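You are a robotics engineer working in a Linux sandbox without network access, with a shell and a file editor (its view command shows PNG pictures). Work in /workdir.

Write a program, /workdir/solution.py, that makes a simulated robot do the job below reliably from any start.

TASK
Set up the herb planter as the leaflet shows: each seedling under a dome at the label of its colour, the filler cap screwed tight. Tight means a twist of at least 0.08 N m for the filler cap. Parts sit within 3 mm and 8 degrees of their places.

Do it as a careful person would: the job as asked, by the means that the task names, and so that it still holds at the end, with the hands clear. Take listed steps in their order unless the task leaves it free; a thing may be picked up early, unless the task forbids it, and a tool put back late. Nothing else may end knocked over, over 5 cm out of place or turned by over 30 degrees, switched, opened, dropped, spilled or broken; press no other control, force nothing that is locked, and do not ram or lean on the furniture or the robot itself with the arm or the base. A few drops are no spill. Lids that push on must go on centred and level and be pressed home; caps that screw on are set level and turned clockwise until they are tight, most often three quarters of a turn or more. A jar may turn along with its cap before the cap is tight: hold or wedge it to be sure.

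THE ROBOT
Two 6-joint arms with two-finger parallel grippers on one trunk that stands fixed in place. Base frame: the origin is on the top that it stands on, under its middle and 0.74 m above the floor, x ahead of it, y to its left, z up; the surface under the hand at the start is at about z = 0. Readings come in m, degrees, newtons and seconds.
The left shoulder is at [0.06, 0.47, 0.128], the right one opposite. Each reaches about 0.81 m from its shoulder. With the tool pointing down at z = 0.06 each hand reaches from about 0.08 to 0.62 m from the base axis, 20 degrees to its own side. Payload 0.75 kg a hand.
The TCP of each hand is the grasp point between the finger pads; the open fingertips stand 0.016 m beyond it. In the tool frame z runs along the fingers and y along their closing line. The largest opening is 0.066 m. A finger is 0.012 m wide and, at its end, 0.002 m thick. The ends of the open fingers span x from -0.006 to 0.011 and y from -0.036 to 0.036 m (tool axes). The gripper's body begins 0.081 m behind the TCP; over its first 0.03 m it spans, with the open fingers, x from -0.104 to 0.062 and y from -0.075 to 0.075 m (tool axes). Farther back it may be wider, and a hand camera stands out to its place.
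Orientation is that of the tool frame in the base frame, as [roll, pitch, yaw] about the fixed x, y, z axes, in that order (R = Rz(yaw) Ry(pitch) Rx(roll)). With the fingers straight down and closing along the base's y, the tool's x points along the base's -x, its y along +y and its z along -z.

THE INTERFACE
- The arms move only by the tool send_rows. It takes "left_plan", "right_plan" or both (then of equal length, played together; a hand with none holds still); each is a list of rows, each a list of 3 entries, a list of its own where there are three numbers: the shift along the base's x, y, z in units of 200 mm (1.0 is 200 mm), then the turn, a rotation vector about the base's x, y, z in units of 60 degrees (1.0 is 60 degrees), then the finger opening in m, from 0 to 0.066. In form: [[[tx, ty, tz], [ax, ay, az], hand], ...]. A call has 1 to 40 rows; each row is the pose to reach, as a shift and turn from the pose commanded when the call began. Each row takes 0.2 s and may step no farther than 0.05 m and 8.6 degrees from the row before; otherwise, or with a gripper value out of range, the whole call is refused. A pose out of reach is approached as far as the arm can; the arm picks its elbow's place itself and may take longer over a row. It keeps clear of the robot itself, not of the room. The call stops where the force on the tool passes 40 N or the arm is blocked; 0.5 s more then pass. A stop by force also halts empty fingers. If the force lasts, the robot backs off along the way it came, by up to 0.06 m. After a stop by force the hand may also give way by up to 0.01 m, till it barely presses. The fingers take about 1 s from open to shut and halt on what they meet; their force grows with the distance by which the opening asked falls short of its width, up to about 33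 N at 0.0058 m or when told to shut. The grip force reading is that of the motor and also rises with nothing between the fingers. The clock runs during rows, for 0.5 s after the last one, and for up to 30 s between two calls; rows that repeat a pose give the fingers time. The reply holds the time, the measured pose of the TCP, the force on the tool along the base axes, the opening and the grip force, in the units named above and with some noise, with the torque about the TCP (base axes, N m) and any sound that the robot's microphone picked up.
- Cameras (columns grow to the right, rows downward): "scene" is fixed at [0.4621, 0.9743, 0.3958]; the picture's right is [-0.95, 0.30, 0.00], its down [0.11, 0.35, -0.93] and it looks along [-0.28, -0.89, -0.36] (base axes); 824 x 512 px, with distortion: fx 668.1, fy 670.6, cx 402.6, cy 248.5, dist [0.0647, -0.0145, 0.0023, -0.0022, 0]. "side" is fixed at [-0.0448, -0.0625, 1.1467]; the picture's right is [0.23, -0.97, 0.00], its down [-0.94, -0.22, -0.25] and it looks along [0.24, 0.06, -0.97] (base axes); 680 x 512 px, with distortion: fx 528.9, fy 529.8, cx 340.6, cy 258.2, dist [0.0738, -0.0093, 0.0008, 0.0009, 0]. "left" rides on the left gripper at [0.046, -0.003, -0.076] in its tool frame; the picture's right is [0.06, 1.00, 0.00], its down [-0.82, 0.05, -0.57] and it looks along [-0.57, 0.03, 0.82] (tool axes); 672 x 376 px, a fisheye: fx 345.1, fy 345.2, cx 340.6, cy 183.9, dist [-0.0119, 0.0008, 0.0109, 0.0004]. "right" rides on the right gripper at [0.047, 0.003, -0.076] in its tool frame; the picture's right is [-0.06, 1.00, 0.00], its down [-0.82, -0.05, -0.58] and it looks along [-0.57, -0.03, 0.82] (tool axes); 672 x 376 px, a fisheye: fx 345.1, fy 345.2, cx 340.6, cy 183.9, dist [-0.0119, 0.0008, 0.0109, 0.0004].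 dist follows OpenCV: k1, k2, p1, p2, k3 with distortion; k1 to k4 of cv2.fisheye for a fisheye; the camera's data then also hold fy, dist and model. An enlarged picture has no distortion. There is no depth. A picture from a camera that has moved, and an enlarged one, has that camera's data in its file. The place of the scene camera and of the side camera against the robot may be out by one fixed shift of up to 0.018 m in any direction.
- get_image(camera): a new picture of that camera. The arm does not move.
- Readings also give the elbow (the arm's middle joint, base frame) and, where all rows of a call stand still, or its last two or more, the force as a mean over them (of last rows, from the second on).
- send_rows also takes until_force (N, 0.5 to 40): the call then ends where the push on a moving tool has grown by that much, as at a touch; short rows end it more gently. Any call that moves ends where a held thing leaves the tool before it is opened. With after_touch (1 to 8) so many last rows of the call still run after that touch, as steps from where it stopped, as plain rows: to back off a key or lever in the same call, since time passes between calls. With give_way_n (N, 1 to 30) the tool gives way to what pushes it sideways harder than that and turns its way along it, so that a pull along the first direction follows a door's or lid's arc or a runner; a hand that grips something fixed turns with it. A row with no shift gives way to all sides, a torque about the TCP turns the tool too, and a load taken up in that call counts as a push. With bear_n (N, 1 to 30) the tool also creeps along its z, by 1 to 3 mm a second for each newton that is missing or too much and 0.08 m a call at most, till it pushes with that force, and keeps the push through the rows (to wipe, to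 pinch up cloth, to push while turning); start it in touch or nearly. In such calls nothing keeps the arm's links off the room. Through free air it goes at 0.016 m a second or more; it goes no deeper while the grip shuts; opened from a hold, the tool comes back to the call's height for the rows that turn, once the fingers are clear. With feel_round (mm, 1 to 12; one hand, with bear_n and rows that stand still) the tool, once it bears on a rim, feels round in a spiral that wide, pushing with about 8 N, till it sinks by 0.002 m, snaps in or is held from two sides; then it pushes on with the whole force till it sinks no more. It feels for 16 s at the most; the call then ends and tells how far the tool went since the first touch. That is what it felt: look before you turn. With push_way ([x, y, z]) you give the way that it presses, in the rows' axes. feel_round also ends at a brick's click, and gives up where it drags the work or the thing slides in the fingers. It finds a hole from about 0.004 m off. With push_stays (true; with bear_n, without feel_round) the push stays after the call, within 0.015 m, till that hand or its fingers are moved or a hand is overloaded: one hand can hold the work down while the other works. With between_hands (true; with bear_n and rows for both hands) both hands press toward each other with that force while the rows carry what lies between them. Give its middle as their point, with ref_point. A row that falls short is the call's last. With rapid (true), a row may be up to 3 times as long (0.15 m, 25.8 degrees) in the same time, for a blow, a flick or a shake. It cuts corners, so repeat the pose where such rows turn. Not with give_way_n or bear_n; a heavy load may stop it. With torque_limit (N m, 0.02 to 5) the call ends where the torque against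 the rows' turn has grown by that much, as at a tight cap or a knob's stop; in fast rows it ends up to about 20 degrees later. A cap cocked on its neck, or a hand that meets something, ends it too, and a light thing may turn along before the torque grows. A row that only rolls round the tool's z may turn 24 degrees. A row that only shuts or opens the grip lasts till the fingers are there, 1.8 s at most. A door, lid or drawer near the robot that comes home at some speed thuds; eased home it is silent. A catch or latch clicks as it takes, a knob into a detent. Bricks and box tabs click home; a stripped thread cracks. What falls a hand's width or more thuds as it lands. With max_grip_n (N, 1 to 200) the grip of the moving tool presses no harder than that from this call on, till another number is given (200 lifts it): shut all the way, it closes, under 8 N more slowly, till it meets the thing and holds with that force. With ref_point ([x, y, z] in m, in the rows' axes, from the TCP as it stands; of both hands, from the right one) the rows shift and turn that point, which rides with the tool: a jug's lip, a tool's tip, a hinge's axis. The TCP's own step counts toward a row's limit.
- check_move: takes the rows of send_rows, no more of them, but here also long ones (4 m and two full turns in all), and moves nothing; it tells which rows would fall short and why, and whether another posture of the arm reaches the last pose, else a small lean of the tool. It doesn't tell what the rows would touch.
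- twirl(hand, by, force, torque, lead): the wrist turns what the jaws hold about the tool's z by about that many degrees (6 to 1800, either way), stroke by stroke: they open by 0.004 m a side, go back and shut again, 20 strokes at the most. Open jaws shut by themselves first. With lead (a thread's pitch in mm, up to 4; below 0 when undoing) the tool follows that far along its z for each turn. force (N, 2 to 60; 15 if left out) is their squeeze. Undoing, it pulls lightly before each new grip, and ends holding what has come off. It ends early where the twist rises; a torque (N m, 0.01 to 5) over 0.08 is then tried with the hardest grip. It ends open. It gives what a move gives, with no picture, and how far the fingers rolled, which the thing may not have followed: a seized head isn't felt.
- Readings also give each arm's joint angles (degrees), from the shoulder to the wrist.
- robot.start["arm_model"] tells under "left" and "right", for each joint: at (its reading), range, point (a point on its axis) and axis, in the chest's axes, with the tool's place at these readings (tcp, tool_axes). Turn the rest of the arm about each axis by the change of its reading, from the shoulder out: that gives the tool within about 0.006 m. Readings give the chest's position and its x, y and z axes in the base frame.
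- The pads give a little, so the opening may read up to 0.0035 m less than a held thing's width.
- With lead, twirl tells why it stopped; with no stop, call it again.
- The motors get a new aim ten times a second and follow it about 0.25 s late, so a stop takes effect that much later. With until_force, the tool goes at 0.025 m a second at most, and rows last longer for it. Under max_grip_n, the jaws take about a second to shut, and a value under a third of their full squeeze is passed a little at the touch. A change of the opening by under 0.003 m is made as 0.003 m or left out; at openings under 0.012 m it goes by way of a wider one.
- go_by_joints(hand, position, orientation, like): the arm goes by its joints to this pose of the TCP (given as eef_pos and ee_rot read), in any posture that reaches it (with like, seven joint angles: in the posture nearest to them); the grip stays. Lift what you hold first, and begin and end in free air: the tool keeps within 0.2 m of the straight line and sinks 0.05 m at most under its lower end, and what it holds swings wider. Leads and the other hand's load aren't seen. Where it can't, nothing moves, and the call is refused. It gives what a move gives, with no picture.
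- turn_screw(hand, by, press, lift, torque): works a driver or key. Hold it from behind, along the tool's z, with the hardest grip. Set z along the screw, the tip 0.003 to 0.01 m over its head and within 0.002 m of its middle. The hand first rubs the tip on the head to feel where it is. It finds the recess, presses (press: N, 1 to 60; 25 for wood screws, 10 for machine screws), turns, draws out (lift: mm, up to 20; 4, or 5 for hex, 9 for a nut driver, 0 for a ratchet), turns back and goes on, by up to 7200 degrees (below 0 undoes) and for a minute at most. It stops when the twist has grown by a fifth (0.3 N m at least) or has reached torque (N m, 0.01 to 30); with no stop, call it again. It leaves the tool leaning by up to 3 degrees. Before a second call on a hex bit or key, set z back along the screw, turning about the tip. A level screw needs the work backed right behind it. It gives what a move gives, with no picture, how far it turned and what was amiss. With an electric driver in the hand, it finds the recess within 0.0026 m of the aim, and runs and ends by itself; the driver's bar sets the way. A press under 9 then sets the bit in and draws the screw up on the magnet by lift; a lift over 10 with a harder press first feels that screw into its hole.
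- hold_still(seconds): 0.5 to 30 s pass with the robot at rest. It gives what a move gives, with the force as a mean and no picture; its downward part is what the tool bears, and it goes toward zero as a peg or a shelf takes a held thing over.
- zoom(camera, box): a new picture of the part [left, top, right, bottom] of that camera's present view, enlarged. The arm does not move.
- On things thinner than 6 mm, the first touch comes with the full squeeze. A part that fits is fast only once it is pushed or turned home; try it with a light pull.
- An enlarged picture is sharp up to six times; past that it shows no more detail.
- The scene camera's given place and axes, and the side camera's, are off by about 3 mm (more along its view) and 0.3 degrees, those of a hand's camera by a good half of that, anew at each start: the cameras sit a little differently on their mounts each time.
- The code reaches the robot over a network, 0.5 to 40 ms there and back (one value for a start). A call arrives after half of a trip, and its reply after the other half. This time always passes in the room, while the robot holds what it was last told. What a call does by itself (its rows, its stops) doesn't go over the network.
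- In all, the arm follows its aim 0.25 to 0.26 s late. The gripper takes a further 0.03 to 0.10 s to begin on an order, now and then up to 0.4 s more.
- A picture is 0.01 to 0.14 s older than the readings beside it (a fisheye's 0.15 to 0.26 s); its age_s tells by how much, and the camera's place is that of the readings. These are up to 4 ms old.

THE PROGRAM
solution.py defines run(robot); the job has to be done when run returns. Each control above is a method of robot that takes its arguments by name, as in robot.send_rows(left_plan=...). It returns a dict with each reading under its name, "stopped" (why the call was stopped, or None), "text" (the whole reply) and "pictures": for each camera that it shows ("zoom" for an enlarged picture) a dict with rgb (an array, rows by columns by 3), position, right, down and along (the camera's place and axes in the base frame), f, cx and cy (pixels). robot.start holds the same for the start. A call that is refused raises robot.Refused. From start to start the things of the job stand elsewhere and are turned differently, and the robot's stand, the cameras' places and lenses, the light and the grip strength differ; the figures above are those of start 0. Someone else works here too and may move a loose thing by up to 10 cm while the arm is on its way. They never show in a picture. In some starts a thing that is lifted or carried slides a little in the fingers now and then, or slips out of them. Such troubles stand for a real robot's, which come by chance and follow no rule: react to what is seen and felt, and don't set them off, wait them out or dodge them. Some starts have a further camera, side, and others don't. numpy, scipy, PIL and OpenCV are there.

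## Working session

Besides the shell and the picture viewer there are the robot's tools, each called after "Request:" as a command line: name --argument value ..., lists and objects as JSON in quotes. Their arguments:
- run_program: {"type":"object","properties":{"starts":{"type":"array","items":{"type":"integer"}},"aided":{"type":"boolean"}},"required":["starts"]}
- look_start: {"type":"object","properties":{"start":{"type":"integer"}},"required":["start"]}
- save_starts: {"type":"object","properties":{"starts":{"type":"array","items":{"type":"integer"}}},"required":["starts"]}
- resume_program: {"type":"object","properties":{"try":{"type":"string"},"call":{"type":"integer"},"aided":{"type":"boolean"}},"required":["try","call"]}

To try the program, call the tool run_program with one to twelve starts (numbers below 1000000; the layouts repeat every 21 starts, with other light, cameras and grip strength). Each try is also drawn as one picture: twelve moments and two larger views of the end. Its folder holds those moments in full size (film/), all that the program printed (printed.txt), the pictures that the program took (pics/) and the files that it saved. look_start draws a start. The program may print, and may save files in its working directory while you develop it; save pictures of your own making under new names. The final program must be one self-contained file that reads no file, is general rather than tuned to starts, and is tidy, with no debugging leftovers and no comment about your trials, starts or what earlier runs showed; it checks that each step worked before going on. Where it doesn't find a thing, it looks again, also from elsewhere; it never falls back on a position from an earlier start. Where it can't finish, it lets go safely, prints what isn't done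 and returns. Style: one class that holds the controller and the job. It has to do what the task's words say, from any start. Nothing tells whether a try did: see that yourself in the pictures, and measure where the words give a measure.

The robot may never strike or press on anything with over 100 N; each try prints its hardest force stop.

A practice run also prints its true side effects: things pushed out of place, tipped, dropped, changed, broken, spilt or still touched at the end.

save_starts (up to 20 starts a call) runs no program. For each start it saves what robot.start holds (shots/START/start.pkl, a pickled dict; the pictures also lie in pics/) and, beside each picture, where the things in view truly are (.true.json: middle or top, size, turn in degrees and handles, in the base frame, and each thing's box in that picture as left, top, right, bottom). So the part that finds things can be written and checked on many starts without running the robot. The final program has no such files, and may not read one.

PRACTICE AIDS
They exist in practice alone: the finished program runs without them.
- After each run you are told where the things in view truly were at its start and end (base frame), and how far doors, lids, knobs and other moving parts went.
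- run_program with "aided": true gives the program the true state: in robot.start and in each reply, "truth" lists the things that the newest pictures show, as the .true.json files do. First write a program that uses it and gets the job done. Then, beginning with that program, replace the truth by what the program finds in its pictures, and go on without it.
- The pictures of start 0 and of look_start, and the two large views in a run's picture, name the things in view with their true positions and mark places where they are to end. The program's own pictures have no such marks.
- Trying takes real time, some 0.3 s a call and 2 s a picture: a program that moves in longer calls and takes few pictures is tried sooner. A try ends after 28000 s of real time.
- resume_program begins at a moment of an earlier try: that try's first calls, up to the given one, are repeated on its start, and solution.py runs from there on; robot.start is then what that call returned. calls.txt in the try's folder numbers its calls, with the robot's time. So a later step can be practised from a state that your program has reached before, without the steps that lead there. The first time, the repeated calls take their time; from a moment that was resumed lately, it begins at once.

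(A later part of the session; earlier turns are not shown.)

```bash
cd /workdir && cat dev.py build.py show.sh pv.py exp/rp.py exp/dry.py
```

```text
# ================================================================== development wrapper (not in the final program)
import pickle, time, traceback, os, base64, zlib
np.set_printoptions(precision=2, suppress=True, linewidth=220, floatmode='fixed', sign=' ')
KIND={'planter tank':'tank','planter deck':'deck','level float':'float','planting cup':'cup','basil seedling':'green','shiso seedling':'purple','chive seedling':'yellow','seedling dome':'dome','lamp post':'post','lamp hood':'hood','filler cap':'cap','post holder':'stand','seedling holder':'tray'}
def truthT(t):
    T=frame([t['centre'][0],t['centre'][1],t['foot_top_z'][0]],yaw=t['yaw']*DEG)
    return T@frame([0,.0295,0]) if t['name']=='lamp hood' else T
RESUME=None
class Dev(Planter):
    def __init__(s,robot):
        s.n=0; s.t0=time.time(); s.f=open('dev.txt','w'); s.logf=open('log.pkl','wb'); s.truth=robot.start.get('truth') or []; s.time=0; s.im=None
        s.seen=[dict(t) for t in s.truth]; os.makedirs('v',exist_ok=True); s.keep('start',{},robot.start); s.resumed=bool(RESUME)
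        if RESUME:
            s.__dict__.update(pickle.loads(zlib.decompress(base64.b64decode(RESUME)))); s.robot=robot; s.resumed=True
            robot.start=dict(robot.start,pictures=s.lenses); s.shapes=dict(SHAPES,deck=deck_shape(s.labels or ()))
            for n,v in s.nodes.items(): v['shape']=s.shapes.get(n.split()[0])
            s.fixtures=[(MAST,np.eye(4))]+[(ARM_BASE,frame(a['shoulder'][:3,3]*[1,1,0])) for a in s.arms.values()]
        else:
            s.lenses={h:dict(robot.start['pictures'][h],rgb=np.zeros(robot.start['pictures'][h]['rgb'].shape[:2],bool)) for h in HANDS}; super().__init__(robot)
    def keep(s,control,args,r):
        pickle.dump(dict(r,control=control,args=args,n=s.n,pictures={c:dict(p) for c,p in r.get('pictures',{}).items() if control in('start','get_image','zoom')}),s.logf); s.logf.flush()
    def note(s,*a):
        print('%4d %5.0f %5.0f'%(s.n,s.time,time.time()-s.t0),*[('%.4f'%x if isinstance(x,float) else x) for x in a],file=s.f,flush=True)
    def call(s,control,**a):
        s.n+=1
        try: r=super().call(control,**a)
        except RuntimeError: s.n-=1; raise
        s.keep(control,a,r); s.time=r.get('t',s.time)
        if 'truth' in r: s.truth=r['truth']
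        extra=[l for l in r['text'].split('\n') if l and 'joints allow' not in l and not l.startswith(('left_','right_','chest','t:'))]
        if control=='send_rows' and (r.get('stopped') or extra): s.note('REPLY',r.get('stopped'),extra)
        return r
    def flush_view(s):
        if s.im is not None: cv2.imwrite(s.im[0],s.im[1],[cv2.IMWRITE_JPEG_QUALITY,85])
        s.im=None
    def look(s,hand,*a,**k):
        s.flush_view(); v=super().look(hand,*a,**k); sc=2 if v['blur']==1 else 1
        s.im=['v/%04d.jpg'%s.n,cv2.resize(np.clip(v['rgb'][...,::-1]*1.2,0,255).astype(np.uint8),None,fx=sc,fy=sc,interpolation=cv2.INTER_CUBIC),sc]
        cv2.putText(s.im[1],'%d %s'%(s.n,hand),(5,20),0,.7,(0,255,255),2); s.note('look',hand,'zoom' if sc==1 else '','tcp',s.place(hand)[:3,3]*1e3); return v
    def measure(s,view,name,leeway):
        r=super().measure(view,name,leeway); s.fits.append(r); return r
    fits=[]
    def true_of(s,name):
        kind=name.split()[0]; c=[t for t in s.truth if KIND.get(t['name'])==kind]
        if c: mid=apply(s.place(name),SHAPES[kind]['middle']); return min(c,key=lambda t:np.linalg.norm(mid-t['centre']))
    def true_error(s,name):
        kind=name.split()[0]; T=s.place(name); t=s.true_of(name)
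        if not t: return ''
        e=(apply(T,SHAPES[kind]['middle'])-t['centre'])/MM
        return 'err %s tilt %.1f/%s'%(e,tilt(T)/DEG,t['tilt'])+(' yaw %.1f'%(wrap(heading(T)-t['yaw']*DEG,2*np.pi/SYMMETRY[kind])/DEG) if kind in SYMMETRY else '')
    def track(s,view,name,leeway=None):
        s.fits=[]; ok=super().track(view,name,leeway); rs=[r for r in s.fits if r]
        if rs:
            r=rs[-1] if len(rs)>1 and rs[-1]['share']>rs[0]['share']+.08 else rs[0]; sc=s.im[2] if s.im else 1
            for u,q,e in zip(project(view['lens'],apply(r['pose'],r['edges']['P'])),r['quality'],r['residual']) if s.im else ():
                cv2.circle(s.im[1],tuple(int(x) for x in np.round(((u+.5)*sc-.5)*8)),7,(0,255,0) if q>.25 and abs(e)<1.2*view['blur'] else (0,0,255) if q>.25 else (255,0,255),-1,shift=3)
            s.note('   ',name.ljust(7),ok,'sh %.2f len %3d shown %.2f chi %4.1f'%(r['share'],r['length'],r['shown'],r['surprise']),'d',r['d'][:3]/MM,r['d'][3:]/DEG,s.true_error(name))
        elif leeway is not None: s.note('   ',name.ljust(7),ok)
        return ok
    def search(s,view,name):
        super().search(view,name)
        if name in s.things(): s.note('FOUND',name,s.place(name)[:3,3]/MM,s.true_error(name))
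    def steer(s,hand,goal,free=True,**k):
        m=super().steer(hand,goal,free,**k); s.note('steer',hand,'free' if free else 'touch','miss',m/MM,'rot',motion(s.place(hand),goal)[3:]/DEG,'z %.1f'%(goal[2,3]/MM),'lag',(inverse(s.arms[hand]['command'])-s.arms[hand]['q'])/DEG); return m
    def travel(s,hand,goal):
        super().travel(hand,goal); s.note('travel',hand,'miss',(goal-s.arms[hand]['q'])/DEG,'q',s.arms[hand]['q']/DEG)
    def grip(s,hand,opening,**k):
        super().grip(hand,opening,**k); s.note('grip',hand,float(opening),'width %.1f'%(s.arms[hand]['width']/MM))
    def doubt(s,a,b):
        d=super().doubt(a,b); s.note('doubt',a,b,'%.2f'%(d/MM)); return d
    def plan(s,name,goal):
        w=super().plan(name,goal); s.note('PLAN',name,w['hand'],'lean %.0f'%(np.arcsin(w['hold'][2,0])/DEG),'cost %.1f'%w['cost'],None if w['spot'] is None else w['spot'][:2,3]); return w
    def recover(s):
        s.note('TROUBLE',traceback.format_exc().strip().split('\n')[-1]); super().recover()
    def state(s):
        for h,a in s.arms.items(): s.note(h,'offsets',a['error'][:6]/DEG,'base',(s.place(h+' base')[:3,3]-a['shoulder'][:3,3])/MM,'mount',motion(a['mount'],s.nodes[h+' camera']['pose'])[:3]/MM)
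        for name in s.things():
            s.note('  =',name.ljust(7),s.nodes[name]['parent'].ljust(7),s.nodes[name]['pose'][:3,3]/MM,'yaw %.1f'%(heading(s.nodes[name]['pose'])/DEG),s.true_error(name) if name not in('leaflet','sleeve') else '')
    def save(s,tag):
        keep={k:v for k,v in s.__dict__.items() if k not in('robot','f','logf','im','fits','t0','shapes','fixtures')}
        keep['nodes']={k:dict(v,shape=None) for k,v in s.nodes.items()}
        pickle.dump(keep,open('state_%04d.pkl'%s.n,'wb')); s.note('STATE',tag,s.n)
    def survey(s):
        if not s.resumed: super().survey(); s.state(); s.note('MISSING',s.missing())
    def finish(s,name,parent,home):
        if name in s.done: s.done.remove(name); return True
        s.save('before '+name); ok=super().finish(name,parent,home)
        s.note('DONE' if ok else 'FAILED',name,*((motion(home,s.nodes[name]['pose'])[:3]/MM,motion(home,s.nodes[name]['pose'])[3:]/DEG,s.true_of(name)) if name in s.nodes else ())); return ok
    def run(s):
        try: super().run()
        except Exception:
            s.note(traceback.format_exc()); print(traceback.format_exc()[-600:])
        finally:
            s.flush_view(); s.state(); print('calls',s.n,'real %.0f'%(time.time()-s.t0))
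def run(robot):
    Dev(robot).run()
import sys,glob,base64,zlib
s=''.join(open(f).read() for f in sorted(glob.glob('/workdir/src/[a-z]_*.py')))
if 'dev' in sys.argv:
    d=open('/workdir/dev.py').read()
    for a in sys.argv:
        if a.endswith('.pkl'): d=d.replace('RESUME=None','RESUME=%r'%base64.b64encode(zlib.compress(open(a,'rb').read())))
    s+=d
open('/workdir/solution.py','w').write(s); compile(s,'solution.py','exec'); print(len(s.split('\n')),'lines')
#!/bin/bash
# show.sh RUN START from to [grep]
awk -v a=$3 -v b=$4 '$1>=a && $1<=b' runs/$1_start$2/dev.txt | grep -E "${5:-.}" | sed -E 's/\[ +/[/g; s/ +/ /g' | cut -c1-${W:-170}
# pv.py cols scale RUN:START:CALL[:x0,y0,x1,y1] ...   -> tmp/m.jpg
import sys,glob,cv2,numpy as np
cols,sc=int(sys.argv[1]),float(sys.argv[2]); ims=[]
for a in sys.argv[3:]:
    r,k,n,*box=a.split(':'); f=min(glob.glob(f'/workdir/runs/{r}_start{k}/v/*.jpg'),key=lambda f:abs(int(f[-8:-4])-int(n)))
    im=cv2.imread(f)
    if box: x0,y0,x1,y1=map(int,box[0].split(',')); im=im[y0:y1,x0:x1]
    W,H=int(1344*sc),int(752*sc); z=min(W/im.shape[1],H/im.shape[0]); im=cv2.resize(im,None,fx=z,fy=z,interpolation=cv2.INTER_AREA if z<1 else cv2.INTER_CUBIC)[:H,:W]
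    t=np.zeros((H,W,3),np.uint8); t[:im.shape[0],:im.shape[1]]=im; cv2.putText(t,f'{k}:{int(f[-8:-4])}',(W-90,20),0,.6,(255,255,0),2); ims.append(t)
while len(ims)%cols: ims.append(ims[0]*0)
cv2.imwrite('/workdir/tmp/m.jpg',np.vstack([np.hstack(ims[i:i+cols]) for i in range(0,len(ims),cols)]),[cv2.IMWRITE_JPEG_QUALITY,88])
# passive replay helpers:  P,log=load('010',9[,state]);  for n,view in views(P,log,a,b): ...
import sys,pickle,glob,os
exec(''.join(open(f).read() for f in sorted(glob.glob('/workdir/src/[a-z]_*.py'))))
np.set_printoptions(precision=2,suppress=True,linewidth=200)
def readlog(run,k):
    f=open(f'/workdir/runs/{run}_start{k}/log.pkl','rb'); out=[]
    while True:
        try: out.append(pickle.load(f))
        except EOFError: return out
class Fake:
    def __init__(s,start): s.start=start
class Rp(Planter):
    def call(s,control,**a): return s.pending
def load(run,k,n=None):
    log=readlog(run,k); P=Rp(Fake(log[0]))
    if n is not None:
        fs=[f for f in sorted(glob.glob(f'/workdir/runs/{run}_start{k}/state_*.pkl')) if int(f[-8:-4])<=n]
        P.__dict__.update(pickle.load(open(fs[-1],'rb'))); P.shapes=dict(SHAPES,deck=deck_shape(P.labels or ()))
        for name,v in P.nodes.items(): v['shape']=P.shapes.get(name.split()[0])
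    else: P.n=0; P.add("leaflet", "table", frame([0.5, 0, 0], yaw=-np.pi / 2), spread(0.01, 0.01), "leaflet")
    return P,log
def views(P,log,upto):
    for r in log:
        if P.n<r['n']<=upto:
            if 'left_eef_pos' in r: P.read(r)
            elif r['control'] in('get_image','zoom'):
                P.pending=r; P.truth=r.get('truth'); h=r['args']['camera']
                yield r['n'],(P.look(h) if r['control']=='get_image' else P.look(h,np.array([.3,0,0])))
    P.n=upto
def overlay(view,found,pad=25,size=330,label=''):
    uv=project(view['lens'],apply(found['pose'],found['edges']['P'])); c=(uv.min(0)+uv.max(0))/2; h=(uv.max(0)-uv.min(0)).max()/2+pad; z=size/(2*h)
    M=np.array([[z,0,size/2-c[0]*z],[0,z,size/2-c[1]*z]]); im=cv2.warpAffine(np.clip(view['rgb'][...,::-1]*1.15,0,255).astype(np.uint8),M,(size,size),flags=cv2.INTER_CUBIC)
    for u,q,e in zip(uv*z+M[:,2],found['quality'],found['residual']):
        cv2.circle(im,tuple(int(x) for x in np.round(u*8)),8,(0,255,0) if q>.25 and abs(e)<1.2*view['blur'] else (0,0,255) if q>.25 else (255,0,255),-1,shift=3)
    cv2.putText(im,label+' %.2f/%d'%(found['share'],found['length']),(3,15),0,.5,(0,255,255),1); return im
def sheet(ims,cols,name='/workdir/tmp/m.jpg'):
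    ims=list(ims)
    while len(ims)%cols: ims.append(ims[0]*0)
    cv2.imwrite(name,np.vstack([np.hstack(ims[i:i+cols]) for i in range(0,len(ims),cols)]),[cv2.IMWRITE_JPEG_QUALITY,88])
# dry run: a perfect robot with blank pictures, to catch coding errors
import sys,os,pickle
os.chdir('/workdir/tmp'); exec(open('/workdir/solution.py').read())
class R:
    class Refused(Exception): pass
    def __init__(s,k):
        import json,glob
        s.start=pickle.load(open(f'/workdir/shots/{k}/start.pkl','rb')); s.T={h:read_frame(s.start,h) for h in HANDS}; s.w={h:.066 for h in HANDS}
        out=[]
        for f in sorted(glob.glob(f'/workdir/shots/{k}/pics/*.true.json')):
            for t in json.load(open(f))['things']:
                if not any(u['name']==t['name'] and np.allclose(u['centre'],t['centre'],atol=.003) for u in out): out.append(t)
        s.start['truth']=out; s.M={h:inv(s.T[h])@camera_frame(s.start['pictures'][h]) for h in HANDS}
    def reply(s):
        r=dict(stopped=None,text='',t=0,left_ft_torque=0,right_ft_torque=0,left_contact_force=0,right_contact_force=0)
        for h in HANDS: r.update({h+'_eef_pos':s.T[h][:3,3],h+'_ee_rot':Rotation.from_matrix(s.T[h][:3,:3]).as_euler('xyz',degrees=True),h+'_grip_width':s.w[h]})
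        return r
    def send_rows(s,**k):
        for h in HANDS:
            if h+'_plan' in k:
                rows=k[h+'_plan']; p,Q=np.zeros(3),np.eye(3); assert len(rows)<=40
                for a,b,c in rows:
                    P,W=np.array(a)*.2,rot(np.array(b)*60*DEG); assert np.linalg.norm(P-p)<=.05 and np.linalg.norm(rotvec(W@Q.T))<=8.6*DEG; p,Q=P,W
                s.T[h]=frame(s.T[h][:3,3]+p,Q@s.T[h][:3,:3]); s.w[h]=c or D.cur
        return dict(s.reply(),stopped='torque' if 'torque_limit' in k and np.random.rand()<.3 else None)
    def twirl(s,**k): return s.reply()
    def get_image(s,camera):
        C=s.T[camera]@s.M[camera]; return dict(text='',pictures={camera:dict(s.start['pictures'][camera],position=C[:3,3],right=C[:3,0],down=C[:3,1],along=C[:3,2])})
    def zoom(s,camera,box): return dict(text='',pictures=dict(zoom=s.get_image(camera)['pictures'][camera]))
class Dry(Dev):
    def track(s,view,name,leeway=None): return True
    def search(s,view,name):
        kind=name.split()[0]; c=[t for t in s.truth if KIND.get(t['name'])==kind.replace('stand','post')]; t=c[min(len(c)-1,int(name[-1])-1 if ' ' in name else 0)]
        s.add(name,'table',truthT(t),spread(1,1),kind)
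    def read_labels(s,view): s.labels=list(HERBS)
    def find_sleeve(s,view): super().find_sleeve(view); s.add("sleeve","tank",seat(STEM_HOLE,0),spread(.1,.1),"sleeve")
    def find_post(s,view): super().find_post(view); s.search(view,'post')
    def screw_cap(s): super().screw_cap(); return True
    def leads(s,hand,q): return np.zeros(6),np.zeros(6)
    def learn_leads(s,*a): pass
    def close_on(s,hand,name,hold): s.cur=np.linalg.norm(hold[:2,1]*HANDLING[s.nodes[name]['kind']]['width']); super().close_on(hand,name,hold)
D=Dry(R(int(sys.argv[1]))); D.run()
```

View /workdir/tmp/m.jpg

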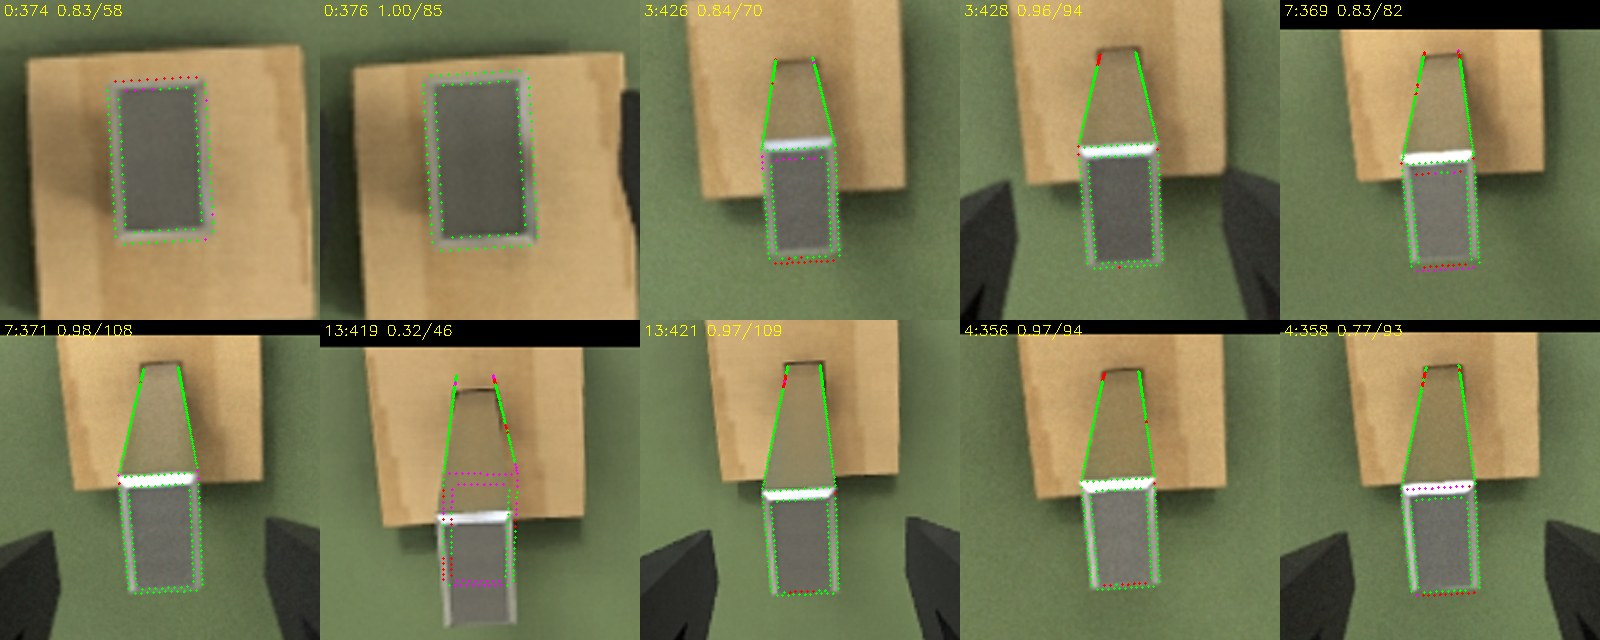

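```bash
cd /workdir && W=200 ./show.sh 011 0 371 480 'PLAN|DONE|FAILED|TROUBLE|lower|doubt|REPLY|post|steer|look' | head -90
```

```text
 371 971 1121 look right tcp [208.35 -8.20 189.69]
 371 971 1123 DONE dome 3 [-0.29 0.76 -0.15] [0.18 0.21 0.12] {'name': 'seedling dome', 'centre': [0.201, -0.011, 0.116], 'size': [0.058, 0.058, 0.069], 'yaw': -95.0, 'tilt': 0, 'foot_top_z': [0.081, 
 371 971 1123 STATE before post 371
 371 971 1123 PLAN post right lean 30 cost 1.5 None
 374 984 1131 look right tcp [306.78 -366.37 202.38]
 374 984 1131 post True sh 0.95 len 36 shown 1.00 chi 13.2 d [-0.62 0.29 -6.54] [0.35 -0.07 -1.12] err [10.43 1.73 0.11] tilt 0.1/0 yaw 0.1
 375 986 1133 steer right free miss [-0.29 0.32 1.30] rot [0.10 -0.23 -0.20] z 183.8 lag [0.20 -0.91 -0.08 0.04 -0.09 -0.04]
 376 986 1135 look right tcp [305.85 -366.53 182.48]
 376 986 1135 post True sh 0.99 len 34 shown 0.88 chi 23.0 d [4.28 -0.36 -9.20] [0.06 -1.86 -0.14] err [11.32 2.55 -4.38] tilt 0.7/0 yaw 0.0
 377 988 1137 steer right touch miss [-0.20 0.17 -1.04] rot [0.13 -0.05 -0.12] z 147.5 lag [0.00 -0.77 0.15 -0.00 -0.39 0.11]
 378 990 1138 steer right touch miss [-0.18 0.47 -0.12] rot [-0.02 -0.15 -0.03] z 147.5 lag [0.20 -0.98 -0.03 -0.09 -0.26 0.01]
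 380 994 1142 steer right free miss [0.83 0.64 -0.70] rot [0.07 -0.13 -0.16] z 192.8 lag [0.07 -0.96 -0.51 -0.18 0.15 -0.26]
 383 1008 1155 look right tcp [266.01 64.08 271.99]
 383 1008 1156 post True sh 0.94 len 31 shown 0.79 chi 1.9 d [0.77 -0.27 -2.34] [0.04 -0.54 0.06] err [6.58 1.59 -7.26] tilt 0.4/1 yaw 0.7
 384 1011 1158 steer right free miss [0.02 -0.78 -0.02] rot [0.08 -0.35 -0.06] z 264.8 lag [-0.15 -1.66 -0.43 0.11 0.26 -0.18]
 385 1011 1159 look right tcp [267.47 63.58 264.81]
 385 1011 1160 post True sh 1.00 len 32 shown 0.76 chi 11.6 d [0.20 -0.34 -1.11] [0.32 0.01 0.06] err [6.36 0.87 -7.20] tilt 0.4/1 yaw 0.6
 385 1011 1160 doubt deck post 2.87
 387 1018 1168 look left tcp [289.68 153.02 196.29]
 387 1018 1171 TROUBLE RuntimeError: the tank is not where it was
 393 1047 1201 look left tcp [255.23 73.26 227.94]
 398 1071 1226 look right tcp [266.43 61.80 271.48]
 398 1071 1227 post True sh 1.00 len 33 shown 0.79 chi 0.4 d [0.17 -0.40 -0.35] [0.08 -0.15 0.08] err [5.92 1.66 -7.22] tilt 0.3/1 yaw 0.7
 399 1073 1230 steer right free miss [-0.99 -1.79 1.70] rot [0.10 -0.37 -0.00] z 265.4 lag [-0.10 -1.95 -0.55 0.07 0.38 -0.04]
 400 1075 1231 steer right free miss [0.85 0.87 -2.99] rot [-0.11 -0.27 -0.00] z 265.4 lag [0.12 -1.64 -0.60 -0.26 0.12 0.18]
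 401 1076 1232 steer right free miss [-0.34 0.33 0.08] rot [0.08 0.13 0.01] z 265.4 lag [0.09 -1.44 -0.43 0.04 -0.34 0.11]
 402 1076 1234 look right tcp [268.95 61.49 265.30]
 402 1076 1235 post True sh 1.00 len 33 shown 0.79 chi 1.1 d [0.22 -0.43 -0.34] [-0.07 0.01 0.06] err [5.68 1.63 -7.20] tilt 0.1/1 yaw 0.7
 404 1084 1243 look left tcp [290.02 148.99 197.07]
 404 1084 1246 TROUBLE RuntimeError: the tank is not where it was
 410 1112 1272 look left tcp [256.36 74.01 228.09]
 412 1118 1281 look left tcp [294.91 144.41 292.97]
 414 1125 1294 look left tcp [219.11 105.00 226.51]
 418 1147 1315 look right tcp [267.41 63.31 270.99]
 418 1147 1317 post True sh 1.00 len 32 shown 0.76 chi 29.8 d [0.48 -0.80 -5.36] [-0.26 -0.08 0.10] err [6.21 -1.06 -7.89] tilt 0.3/3 yaw 0.8
 419 1150 1320 steer right free miss [-0.87 0.74 -3.41] rot [0.29 -0.54 0.20] z 270.7 lag [-0.03 -1.47 -0.50 -0.02 0.08 0.07]
 420 1152 1321 steer right free miss [1.43 1.97 -3.10] rot [-0.28 -0.05 -0.09] z 270.7 lag [0.14 -0.97 -0.62 -0.15 -0.20 0.12]
 421 1153 1322 steer right free miss [-0.94 -0.39 -1.37] rot [0.33 -0.35 0.11] z 270.7 lag [0.08 -1.11 -0.61 0.16 0.11 -0.08]
 422 1153 1324 look right tcp [269.64 63.14 272.04]
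 422 1153 1325 post True sh 0.96 len 25 shown 0.62 chi 8.2 d [0.02 -0.08 0.05] [-0.46 -0.02 -0.48] err [6.12 -1.61 -8.78] tilt 0.3/3 yaw 0.3
 424 1160 1333 look left tcp [291.26 151.53 198.12]
 424 1160 1336 TROUBLE RuntimeError: the tank is not where it was
 430 1189 1363 look left tcp [255.54 74.12 227.90]
 434 1204 1381 look right tcp [297.34 -444.02 201.05]
 434 1204 1381 post True sh 1.00 len 32 shown 0.76 chi 0.4 d [-0.38 1.08 -0.31] [0.42 0.29 0.41] err [13.97 2.50 -7.82] tilt 0.2/3 yaw 0.4
 435 1206 1383 steer right free miss [-1.58 -0.53 0.07] rot [0.01 0.05 -0.29] z 164.9 lag [-0.13 -0.93 0.15 0.05 -0.21 -0.16]
 436 1206 1385 look right tcp [299.94 -443.36 164.83]
 436 1206 1385 post True sh 0.97 len 31 shown 0.76 chi 1.9 d [-0.25 0.96 -1.16] [0.36 0.10 0.20] err [13.74 2.42 -7.44] tilt 0.2/3 yaw 0.8
 437 1208 1387 steer right free miss [0.17 -0.39 -0.17] rot [0.09 0.07 -0.03] z 159.3 lag [-0.12 -0.67 -0.07 -0.04 -0.16 -0.17]
 438 1210 1388 steer right free miss [0.59 0.02 -0.33] rot [-0.01 -0.13 -0.02] z 159.3 lag [-0.03 -0.66 -0.29 -0.12 -0.07 -0.18]
 439 1211 1389 steer right free miss [-0.54 -0.30 0.21] rot [-0.01 0.17 -0.03] z 159.3 lag [-0.12 -0.71 -0.41 -0.11 -0.01 -0.17]
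 440 1212 1391 steer right free miss [-0.03 0.22 0.35] rot [-0.01 -0.03 -0.03] z 159.3 lag [0.04 -0.87 -0.11 -0.10 0.35 -0.14]
 441 1214 1392 steer right touch miss [-0.38 -0.53 0.46] rot [0.09 -0.03 0.11] z 153.3 lag [0.09 -0.85 0.01 -0.05 -0.11 0.17]
 441 1214 1392 lower post -0.0030 -0.0035
 443 1218 1395 steer right free miss [1.39 1.30 -0.41] rot [-0.09 -0.31 -0.05] z 202.7 lag [0.08 -0.82 -0.62 0.09 0.09 -0.06]
 445 1219 1397 look right tcp [297.48 -444.70 203.43]
 445 1219 1398 post True sh 0.98 len 34 shown 1.00 chi 5.5 d [7.16 0.22 0.67] [0.01 0.20 -0.31] err [15.47 4.23 0.02] tilt 0.0/0 yaw 1.1
 445 1219 1398 PLAN post right lean 30 cost 1.4 None
 447 1222 1401 look right tcp [297.50 -446.13 197.73]
 447 1222 1402 post True sh 0.95 len 39 shown 1.00 chi 0.7 d [-0.11 0.13 0.76] [0.04 -0.02 -0.05] err [15.50 4.24 0.04] tilt 0.0/0 yaw 1.1
 448 1223 1403 steer right free miss [0.40 -0.24 -0.53] rot [0.08 0.01 -0.07] z 179.8 lag [0.11 -0.53 -0.07 -0.02 -0.19 0.04]
 449 1223 1404 look right tcp [296.53 -445.57 180.30]
 449 1223 1405 post True sh 0.98 len 41 shown 1.00 chi 1.8 d [0.05 -0.02 0.71] [0.14 0.05 0.19] err [15.44 4.36 0.06] tilt 0.0/0 yaw 1.2
 450 1226 1406 steer right touch miss [0.69 -0.32 -0.44] rot [0.15 0.00 -0.02] z 147.8 lag [0.11 -0.47 -0.12 -0.10 -0.17 0.09]
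 452 1231 1411 steer right free miss [0.55 0.69 -0.13] rot [-0.12 -0.14 0.03] z 193.1 lag [0.02 -0.81 -0.59 0.04 0.21 -0.07]
 455 1244 1424 look right tcp [266.35 63.39 271.02]
 455 1244 1425 post True sh 1.00 len 30 shown 0.71 chi 22.4 d [-0.16 -0.52 -4.90] [0.02 0.40 -0.10] err [6.48 -4.95 0.02] tilt 0.1/7 yaw 1.0
 456 1247 1427 steer right free miss [-0.43 1.04 0.46] rot [0.07 0.25 -0.07] z 267.7 lag [-0.09 -1.21 -0.69 0.17 -0.03 -0.22]
 457 1247 1429 look right tcp [268.91 64.48 267.28]
 457 1247 1430 post True sh 0.97 len 31 shown 0.76 chi 0.7 d [-0.16 -0.57 -0.30] [-0.11 0.11 -0.14] err [6.66 -4.51 0.31] tilt 0.2/7 yaw 0.9
 457 1247 1430 doubt deck post 3.29
 459 1253 1437 look left tcp [301.79 189.82 224.25]
 459 1253 1438 post True sh 0.95 len 114 shown 0.86 chi 10.6 d [-8.24 -2.73 -0.17] [-0.87 2.95 1.56] err [5.60 -1.22 -0.66] tilt 2.4/7 yaw 1.7
 460 1253 1440 look left zoom tcp [301.96 189.53 224.77]
 460 1253 1442 post True sh 1.00 len 78 shown 0.32 chi 12.5 d [-4.89 1.67 -0.12] [0.43 1.85 0.55] err [6.29 0.95 -0.56] tilt 3.8/7 yaw 2.2
 461 1257 1444 steer right free miss [0.51 2.09 -4.84] rot [0.02 -0.19 -0.14] z 263.2 lag [0.16 -0.81 -0.53 -0.12 -0.28 0.01]
 462 1259 1446 steer right free miss [-0.22 -0.11 3.04] rot [0.01 0.20 0.12] z 263.2 lag [0.12 -1.02 -0.82 -0.01 -0.04 0.02]
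 463 1260 1448 steer right free miss [0.32 -0.20 0.83] rot [0.01 0.11 -0.15] z 263.2 lag [-0.05 -1.41 -0.65 0.18 0.01 -0.07]
 464 1261 1450 steer right touch miss [0.22 0.03 -5.31] rot [0.25 -0.98 -0.21] z 254.7 lag [-0.12 -0.88 -0.85 0.02 0.41 -0.35]
 464 1261 1450 lower post 0.0225 0.0280
 465 1263 1451 steer right touch miss [-1.09 -0.34 1.56] rot [0.14 0.21 0.04] z 277.2 lag [0.03 -1.41 -0.35 0.13 -0.12 0.16]
 465 1263 1451 TROUBLE RuntimeError: the post does not go home
 469 1272 1460 look right tcp [268.07 66.35 276.26]
 469 1272 1461 post True sh 0.96 len 26 shown 0.64 chi 1.1 d [-1.26 0.28 0.23] [0.07 0.44 -0.74] err [5.38 0.11 0.20] tilt 0.2/3 yaw 2.0
 470 1275 1463 steer right free miss [-0.19 -0.54 -1.09] rot [0.21 -0.33 -0.13] z 269.1 lag [-0.16 -1.51 -0.51 0.23 0.04 -0.30]
 471 1275 1465 look right tcp [268.41 66.23 270.21]
 471 1275 1466 post True sh 0.97 len 31 shown 0.76 chi 1.1 d [-0.97 0.16 0.21] [0.14 0.33 -0.61] err [5.71 0.61 0.38] tilt 0.5/3 yaw 1.8
 473 1282 1473 look left tcp [302.12 193.82 227.32]
 473 1282 1474 post True sh 0.95 len 111 shown 0.86 chi 0.7 d [-0.96 0.42 -0.25] [0.21 0.35 -0.27] err [6.13 1.56 0.01] tilt 0.7/3 yaw 1.7
 474 1282 1477 look left zoom tcp [302.13 193.57 227.81]
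```

```bash
cd /workdir && W=200 ./show.sh 011 13 416 500 'PLAN|DONE|FAILED|TROUBLE|lower|doubt|REPLY|post|hood|steer|look|stand' | cut -c1-190 | head -80
```

```text
 416 1100 1272 look right tcp [261.96 -174.92 188.15]
 416 1100 1274 DONE dome 3 [-0.85 0.20 -0.16] [-0.17 -0.00 -0.10] {'name': 'seedling dome', 'centre': [0.262, -0.174, 0.116], 'size': [0.058, 0.058, 0.069], 'yaw': -115.0, 'tilt': 0, 'foot_t
 416 1100 1274 STATE before post 416
 416 1100 1274 PLAN post right lean 0 cost 0.2 None
 419 1112 1282 look right tcp [413.08 -454.84 203.34]
 419 1112 1282 post True sh 0.93 len 57 shown 0.87 chi 3.6 d [-0.35 0.57 0.64] [0.18 -0.16 -0.42] err [-3.57 -4.21 0.13] tilt 0.2/0 yaw -0.4
 419 1112 1282 stand True sh 1.00 len 49 shown 0.67 chi 0.9 d [0.02 0.55 0.10] [-0.01 0.02 0.03] err [-3.60 -4.87 0.02] tilt 0.0/0 yaw -1.0
 420 1114 1283 steer right free miss [-0.81 -0.68 0.88] rot [0.13 -0.12 0.22] z 185.2 lag [0.02 -0.96 -0.16 -0.09 0.07 0.10]
 421 1114 1285 look right tcp [413.92 -453.86 184.28]
 421 1114 1285 post True sh 0.95 len 58 shown 0.84 chi 0.9 d [-0.04 0.45 0.29] [0.10 -0.02 -0.55] err [-3.59 -4.23 0.19] tilt 0.2/0 yaw -0.7
 421 1114 1285 stand True sh 1.00 len 54 shown 0.65 chi 1.3 d [0.07 0.45 -0.17] [-0.04 -0.00 -0.09] err [-3.60 -4.83 0.02] tilt 0.0/0 yaw -1.0
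 422 1116 1286 steer right touch miss [-0.20 -0.30 -0.39] rot [0.32 0.03 0.06] z 153.2 lag [0.04 -0.72 -0.26 -0.18 0.18 0.21]
 424 1120 1291 steer right free miss [1.46 0.91 2.04] rot [0.00 -0.01 0.04] z 198.4 lag [0.16 -1.01 -1.15 -0.01 0.59 0.29]
 427 1132 1304 look right tcp [322.09 -93.13 271.85]
 427 1132 1305 post True sh 0.94 len 64 shown 0.86 chi 7.5 d [-2.35 -0.67 0.30] [-0.09 0.21 0.20] err [0.03 -3.54 1.42] tilt 0.3/1 yaw -0.6
 428 1134 1307 steer right free miss [0.05 1.39 0.76] rot [0.02 0.04 -0.06] z 263.6 lag [-0.04 -1.16 -0.98 -0.14 0.24 -0.10]
 429 1134 1309 look right tcp [322.73 -96.06 262.86]
 429 1134 1310 post True sh 0.91 len 59 shown 0.88 chi 27.3 d [-1.29 0.06 -6.39] [0.07 0.74 0.90] err [-0.08 -3.62 -4.19] tilt 0.7/0 yaw 1.5
 429 1134 1310 doubt deck post 0.73
 431 1142 1320 look left tcp [275.94 77.78 258.09]
 431 1142 1321 post True sh 0.93 len 80 shown 0.92 chi 7.1 d [0.91 -0.04 2.77] [-0.33 -0.48 -0.60] err [-0.00 -4.21 -2.94] tilt 0.5/0 yaw 0.8
 432 1142 1324 look left zoom tcp [275.88 77.71 258.26]
 432 1142 1326 post True sh 0.97 len 65 shown 0.27 chi 7.3 d [-0.22 0.25 -0.89] [-0.19 -0.04 -1.82] err [0.26 -4.16 -4.17] tilt 0.6/1 yaw -0.8
 433 1146 1328 steer right free miss [1.00 0.65 0.20] rot [0.18 -0.09 0.05] z 262.1 lag [0.13 -0.95 -0.88 -0.20 0.11 0.16]
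 434 1148 1329 steer right free miss [-0.02 -0.74 -0.74] rot [-0.12 0.31 0.04] z 262.1 lag [-0.01 -0.99 -0.65 -0.17 0.05 -0.01]
 435 1149 1331 steer right free miss [-1.30 0.17 2.01] rot [0.19 -0.29 -0.16] z 262.1 lag [0.04 -1.41 -0.33 -0.13 -0.08 -0.01]
 436 1150 1332 steer right free miss [-1.01 -0.03 3.71] rot [0.19 -0.39 -0.06] z 262.1 lag [0.19 -1.84 -0.54 0.04 -0.02 0.05]
 437 1152 1334 steer right touch miss [0.28 0.07 -1.55] rot [-0.02 0.30 -0.07] z 253.6 lag [0.16 -1.47 -0.35 -0.06 -0.05 0.08]
 437 1152 1334 lower post 0.0225 0.0240
 438 1153 1337 steer right touch miss [0.49 0.68 -2.39] rot [-0.01 0.50 0.12] z 245.1 lag [0.23 -1.20 -0.61 -0.36 0.10 0.03]
 438 1153 1337 lower post 0.0140 0.0164
 439 1155 1339 steer right touch miss [-0.74 -0.87 0.79] rot [0.10 0.10 0.11] z 236.6 lag [0.20 -1.42 -0.15 -0.24 -0.07 0.31]
 439 1155 1339 lower post 0.0055 0.0047
 440 1156 1342 steer right touch miss [-0.45 -0.35 -0.38] rot [0.00 0.09 0.09] z 228.1 lag [0.17 -1.75 -0.15 -0.16 -0.17 0.28]
 440 1156 1342 lower post -0.0030 -0.0026
 442 1160 1347 steer right free miss [-0.42 0.26 -0.18] rot [0.07 0.11 -0.02] z 278.2 lag [0.15 -1.15 -0.64 -0.16 0.11 0.18]
 444 1162 1349 look right tcp [323.66 -95.26 278.97]
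 444 1162 1351 post True sh 0.88 len 55 shown 0.82 chi 8.5 d [6.70 -1.59 -4.70] [-0.66 -3.74 -0.65] err [-0.11 -2.72 -3.91] tilt 0.6/0 yaw -1.3
 444 1162 1351 DONE post [-0.33 -0.30 -2.60] [-0.27 -0.48 -0.53] {'name': 'lamp post', 'centre': [0.322, -0.093, 0.159], 'size': [0.02, 0.012, 0.16], 'yaw': 87.0, 'tilt': 0, 'foot_top_z': [0
 444 1162 1351 STATE before hood 444
 444 1162 1356 PLAN hood left lean 0 cost 1.7 [0.14 -0.00]
 447 1184 1370 look left tcp [577.54 275.84 68.92]
 447 1184 1370 hood True sh 1.00 len 178 shown 0.54 chi 18.1 d [0.53 -2.38 0.43] [0.07 0.14 0.74] err [4.64 -4.87 0.19] tilt 0.1/0 yaw -0.8
 448 1186 1371 steer left free miss [0.61 0.60 1.51] rot [-0.07 -0.22 -0.02] z 51.2 lag [-0.11 -1.55 -0.24 0.05 -0.21 -0.16]
 449 1186 1373 look left tcp [578.01 273.83 49.65]
 449 1186 1373 hood True sh 1.00 len 173 shown 0.47 chi 4.6 d [-0.15 -0.32 -0.21] [0.28 0.07 0.14] err [4.75 -5.01 0.16] tilt 0.1/0 yaw -0.8
 450 1188 1374 steer left touch miss [-1.11 0.36 -3.65] rot [0.16 0.36 -0.14] z 32.7 lag [0.10 -1.31 0.15 -0.15 -0.47 -0.15]
 450 1188 1374 TROUBLE RuntimeError: the fingers met something at the hood
 451 1190 1375 steer left touch miss [-1.04 0.39 0.85] rot [-0.05 0.10 -0.16] z 76.3 lag [0.01 -2.17 -0.30 0.07 0.15 -0.02]
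 451 1190 1379 PLAN hood left lean 0 cost 1.7 [0.14 -0.00]
 453 1195 1384 look left tcp [579.51 273.44 70.70]
 453 1195 1385 hood True sh 1.00 len 177 shown 0.55 chi 4.4 d [0.13 -0.10 -0.78] [0.22 -0.11 0.10] err [4.95 -5.11 0.12] tilt 0.0/0 yaw -0.8
 454 1198 1387 steer left free miss [-0.00 -0.01 -0.47] rot [0.01 -0.04 -0.02] z 51.1 lag [0.11 -1.43 -0.06 0.06 -0.30 0.11]
 455 1198 1388 look left tcp [578.87 274.19 51.59]
 455 1198 1389 hood True sh 1.00 len 170 shown 0.47 chi 1.8 d [0.16 -0.13 0.55] [0.20 -0.08 0.06] err [4.87 -5.14 0.12] tilt 0.0/0 yaw -0.7
 456 1200 1390 steer left touch miss [-1.36 0.24 -0.65] rot [-0.09 0.13 -0.08] z 32.6 lag [-0.03 -1.58 0.27 0.17 -0.31 -0.24]
 457 1201 1391 steer left touch miss [-0.45 0.94 0.74] rot [-0.09 0.02 -0.07] z 32.6 lag [-0.07 -2.05 0.03 0.20 -0.12 -0.16]
 459 1206 1395 steer left free miss [0.28 -0.41 -1.76] rot [0.14 0.19 -0.08] z 75.3 lag [0.06 -1.76 -0.76 -0.15 0.15 -0.03]
 462 1218 1408 look left tcp [137.81 -4.33 74.41]
 462 1218 1409 hood True sh 0.89 len 106 shown 0.29 chi 1.8 d [-0.62 0.56 0.35] [0.12 -0.26 0.04] err [1.56 -2.06 -0.69] tilt 0.1/0 yaw -1.1
 463 1220 1412 steer left free miss [0.35 -0.40 0.52] rot [0.13 0.04 0.11] z 41.9 lag [0.19 -1.30 -0.48 -0.08 0.08 0.37]
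 464 1220 1414 look left tcp [139.18 -4.85 41.39]
 464 1220 1414 hood True sh 0.91 len 108 shown 0.29 chi 1.2 d [0.22 0.04 0.18] [0.06 -0.15 0.04] err [2.17 -1.75 -0.58] tilt 0.2/0 yaw -0.9
 465 1222 1416 steer left free miss [0.42 -1.04 -1.45] rot [-0.02 0.01 0.07] z 35.8 lag [0.15 -1.08 -0.50 -0.04 -0.19 0.24]
 466 1224 1417 steer left free miss [-0.29 0.96 -1.35] rot [0.08 0.13 -0.24] z 35.8 lag [0.00 -1.29 -0.34 -0.05 -0.29 -0.03]
 467 1225 1419 steer left free miss [0.01 0.96 -1.35] rot [0.07 0.11 0.06] z 35.8 lag [0.05 -1.52 -0.01 -0.10 -0.31 -0.03]
 468 1226 1420 steer left free miss [-0.91 0.38 -0.77] rot [-0.03 0.11 0.17] z 35.8 lag [0.02 -1.51 -0.14 -0.00 -0.19 0.19]
 469 1228 1421 steer left touch miss [0.44 0.51 -2.66] rot [0.19 0.22 -0.09] z 29.8 lag [0.03 -1.01 -0.19 -0.04 -0.25 0.26]
 469 1228 1421 lower hood -0.0030 -0.0004
 471 1231 1423 steer left free miss [-0.34 -0.58 -0.24] rot [0.09 0.03 -0.11] z 70.2 lag [-0.02 -1.44 -0.70 -0.05 0.25 -0.09]
 473 1232 1426 look left tcp [138.88 -5.57 70.56]
 473 1232 1427 hood True sh 0.99 len 174 shown 0.54 chi 0.8 d [-0.69 0.27 -0.23] [0.16 0.05 0.03] err [1.81 -2.53 -0.08] tilt 0.1/0 yaw -1.1
 473 1232 1427 PLAN hood right lean 0 cost 0.1 None
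 478 1258 1444 look right tcp [137.84 3.44 67.93]
 478 1258 1444 hood True sh 0.75 len 134 shown 0.54 chi 4.0 d [0.48 -0.61 -1.17] [-0.09 -0.10 0.03] err [1.77 -2.63 -0.15] tilt 0.1/0 yaw -1.1
 479 1260 1446 steer right free miss [0.38 0.33 0.12] rot [-0.01 0.12 -0.20] z 50.9 lag [-0.16 -1.16 -0.41 -0.11 0.11 -0.06]
 480 1260 1447 look right tcp [138.89 2.52 50.79]
 480 1260 1447 hood True sh 0.70 len 121 shown 0.47 chi 6.2 d [0.10 0.39 1.07] [0.16 -0.03 -0.09] err [1.81 -2.59 -0.05] tilt 0.0/0 yaw -1.1
 481 1262 1449 steer right touch miss [-1.11 0.73 -1.30] rot [0.10 0.08 -0.19] z 32.5 lag [0.08 -1.04 -0.34 -0.13 -0.14 -0.10]
 482 1263 1450 steer right touch miss [-1.23 0.64 -1.39] rot [-0.10 0.07 -0.10] z 32.5 lag [0.22 -1.04 -0.66 -0.03 -0.14 0.14]
```

```bash
cd /workdir && cat exp/postfit.py; cat exp/slides.py; cat exp/route3.py; ls exp runs | head -100
```

```text
exec(open('/workdir/exp/rp.py').read())
ims=[]
for k,n0,ns in ((0,371,(374,376)),(3,423,(426,428)),(7,366,(369,371)),(13,416,(419,421)),(4,353,(356,358))):
    P,log=load('011',k,n0)
    for n,v in views(P,log,ns[-1]):
        P.review(v,['post']); 
        for lee in (spread(.4,.3),NUDGE):
            f=P.measure(v,'post',lee); print(k,n,'sh %.2f len %d pin %.0f chi %.1f'%(f['share'],f['length'],f['pinned'],f['surprise']),f['d'][:3]/MM,f['d'][3:]/DEG)
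        ims.append(overlay(v,f,size=320,label='%d:%d'%(k,n)))
sheet(ims[:10],5)
import re,glob,sys
for f in sorted(glob.glob(f'/workdir/runs/{sys.argv[1]}_start*/dev.txt')):
    held=None; name=None; out=[]; picks=0
    for l in open(f):
        m=re.search(r'PLAN (\w+(?: \d)?) ',l)
        if m: name=m[1]
        if re.search(r'grip \w+ 0.0000',l) and name and not held: held=name; picks+=1
        elif re.search(r'grip \w+ 0.0[1-9]',l): held=None
        if 'DONE cap' in l or 'screw' in l: name=None
        if 'left the tool' in l and 'REPLY' in l: out.append(f'{l[:4]} OUT {held} '+re.search(r'row \d+',l)[0])
        m=held and re.search(held+r' +(True|False) sh (\S+).*chi +(\S+) d \[(.*?)\] \[(.*?)\]',l)
        if m:
            d=[float(x) for x in m[4].split()]; r=[float(x) for x in m[5].split()]
            if held!='post' and (max(map(abs,d))>2.6 or max(map(abs,r))>3.2 or m[1]=='False'): out.append(f'{l[:4]} {held} {m[1][0]}{m[2]} d{[round(x) for x in d]} r{[round(x) for x in r]}')
    print(f.split('/')[-2],picks,'|'.join(out))
exec(open('/workdir/exp/rp.py').read())
P,log=load('011',3,481)
for n,v in views(P,log,521): pass
t=[t for t in P.truth if t['name']=='lamp hood'][0]; print(t)
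T=frame([t['centre'][0],t['centre'][1],0.042],yaw=t['yaw']*DEG)@frame([0,.0295,0]); P.add('hood','table',T,spread(1,1),'hood'); P.attach('hood','right'); P.arms['right']['holds']='hood'
print(P.place('right')[:3,3],P.nodes['hood']['pose'][:3,3],P.arms['left']['q']/DEG,P.place('left')[:3,3])
goal=P.posture('right',P.place('post')@seat((0,0),134+42)@inv(P.nodes['hood']['pose'])); start=P.arms['right']['q']; print(start/DEG,goal/DEG)
for height,radius in ((None, 0), (0.25, 1), (0.32, 1), (0.39, 1), (0.32, 0.36), (0.45, 0.33), (0.45, 0.22)):
    c=[start,goal]
    if height: c[1:1]=raised(start,height,radius),raised(goal,height,radius)
    print(height,radius,[ (P.room('right',np.linspace(a,b,9))/MM).astype(int).tolist() for a,b in zip(c,c[1:])])
exp:
an1.py
armerr.py
armerr2.py
b_parts_V.py
base.py
bundle.py
bundle2.py
cal1.py
cal2.py
cal3.py
dry.py
h12.py
jaws.py
jaws0.py
kin.py
lag1.py
lag2.py
lag3.py
lag4.py
lag5.pkl
lag5.py
leaf.pkl
leaf.py
par.json
parts1.py
plantest.py
plot.py
postfit.py
rect.py
route3.py
rp.py
slides.py
stair.py
stair2.py
stair3.py
stair4.py
stair5.py
vtest.py
zz.py

runs:
002_start0
003_start0
004_start5
005_start0
006_start0
006_start12
006_start8
007_start0
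007_start16
008_start0
008_start4
008_start9
009_start0
009_start4
010_start0
010_start12
010_start4
010_start9
011_start0
011_start12
011_start13
011_start15
011_start3
011_start4
011_start7
011_start9
```

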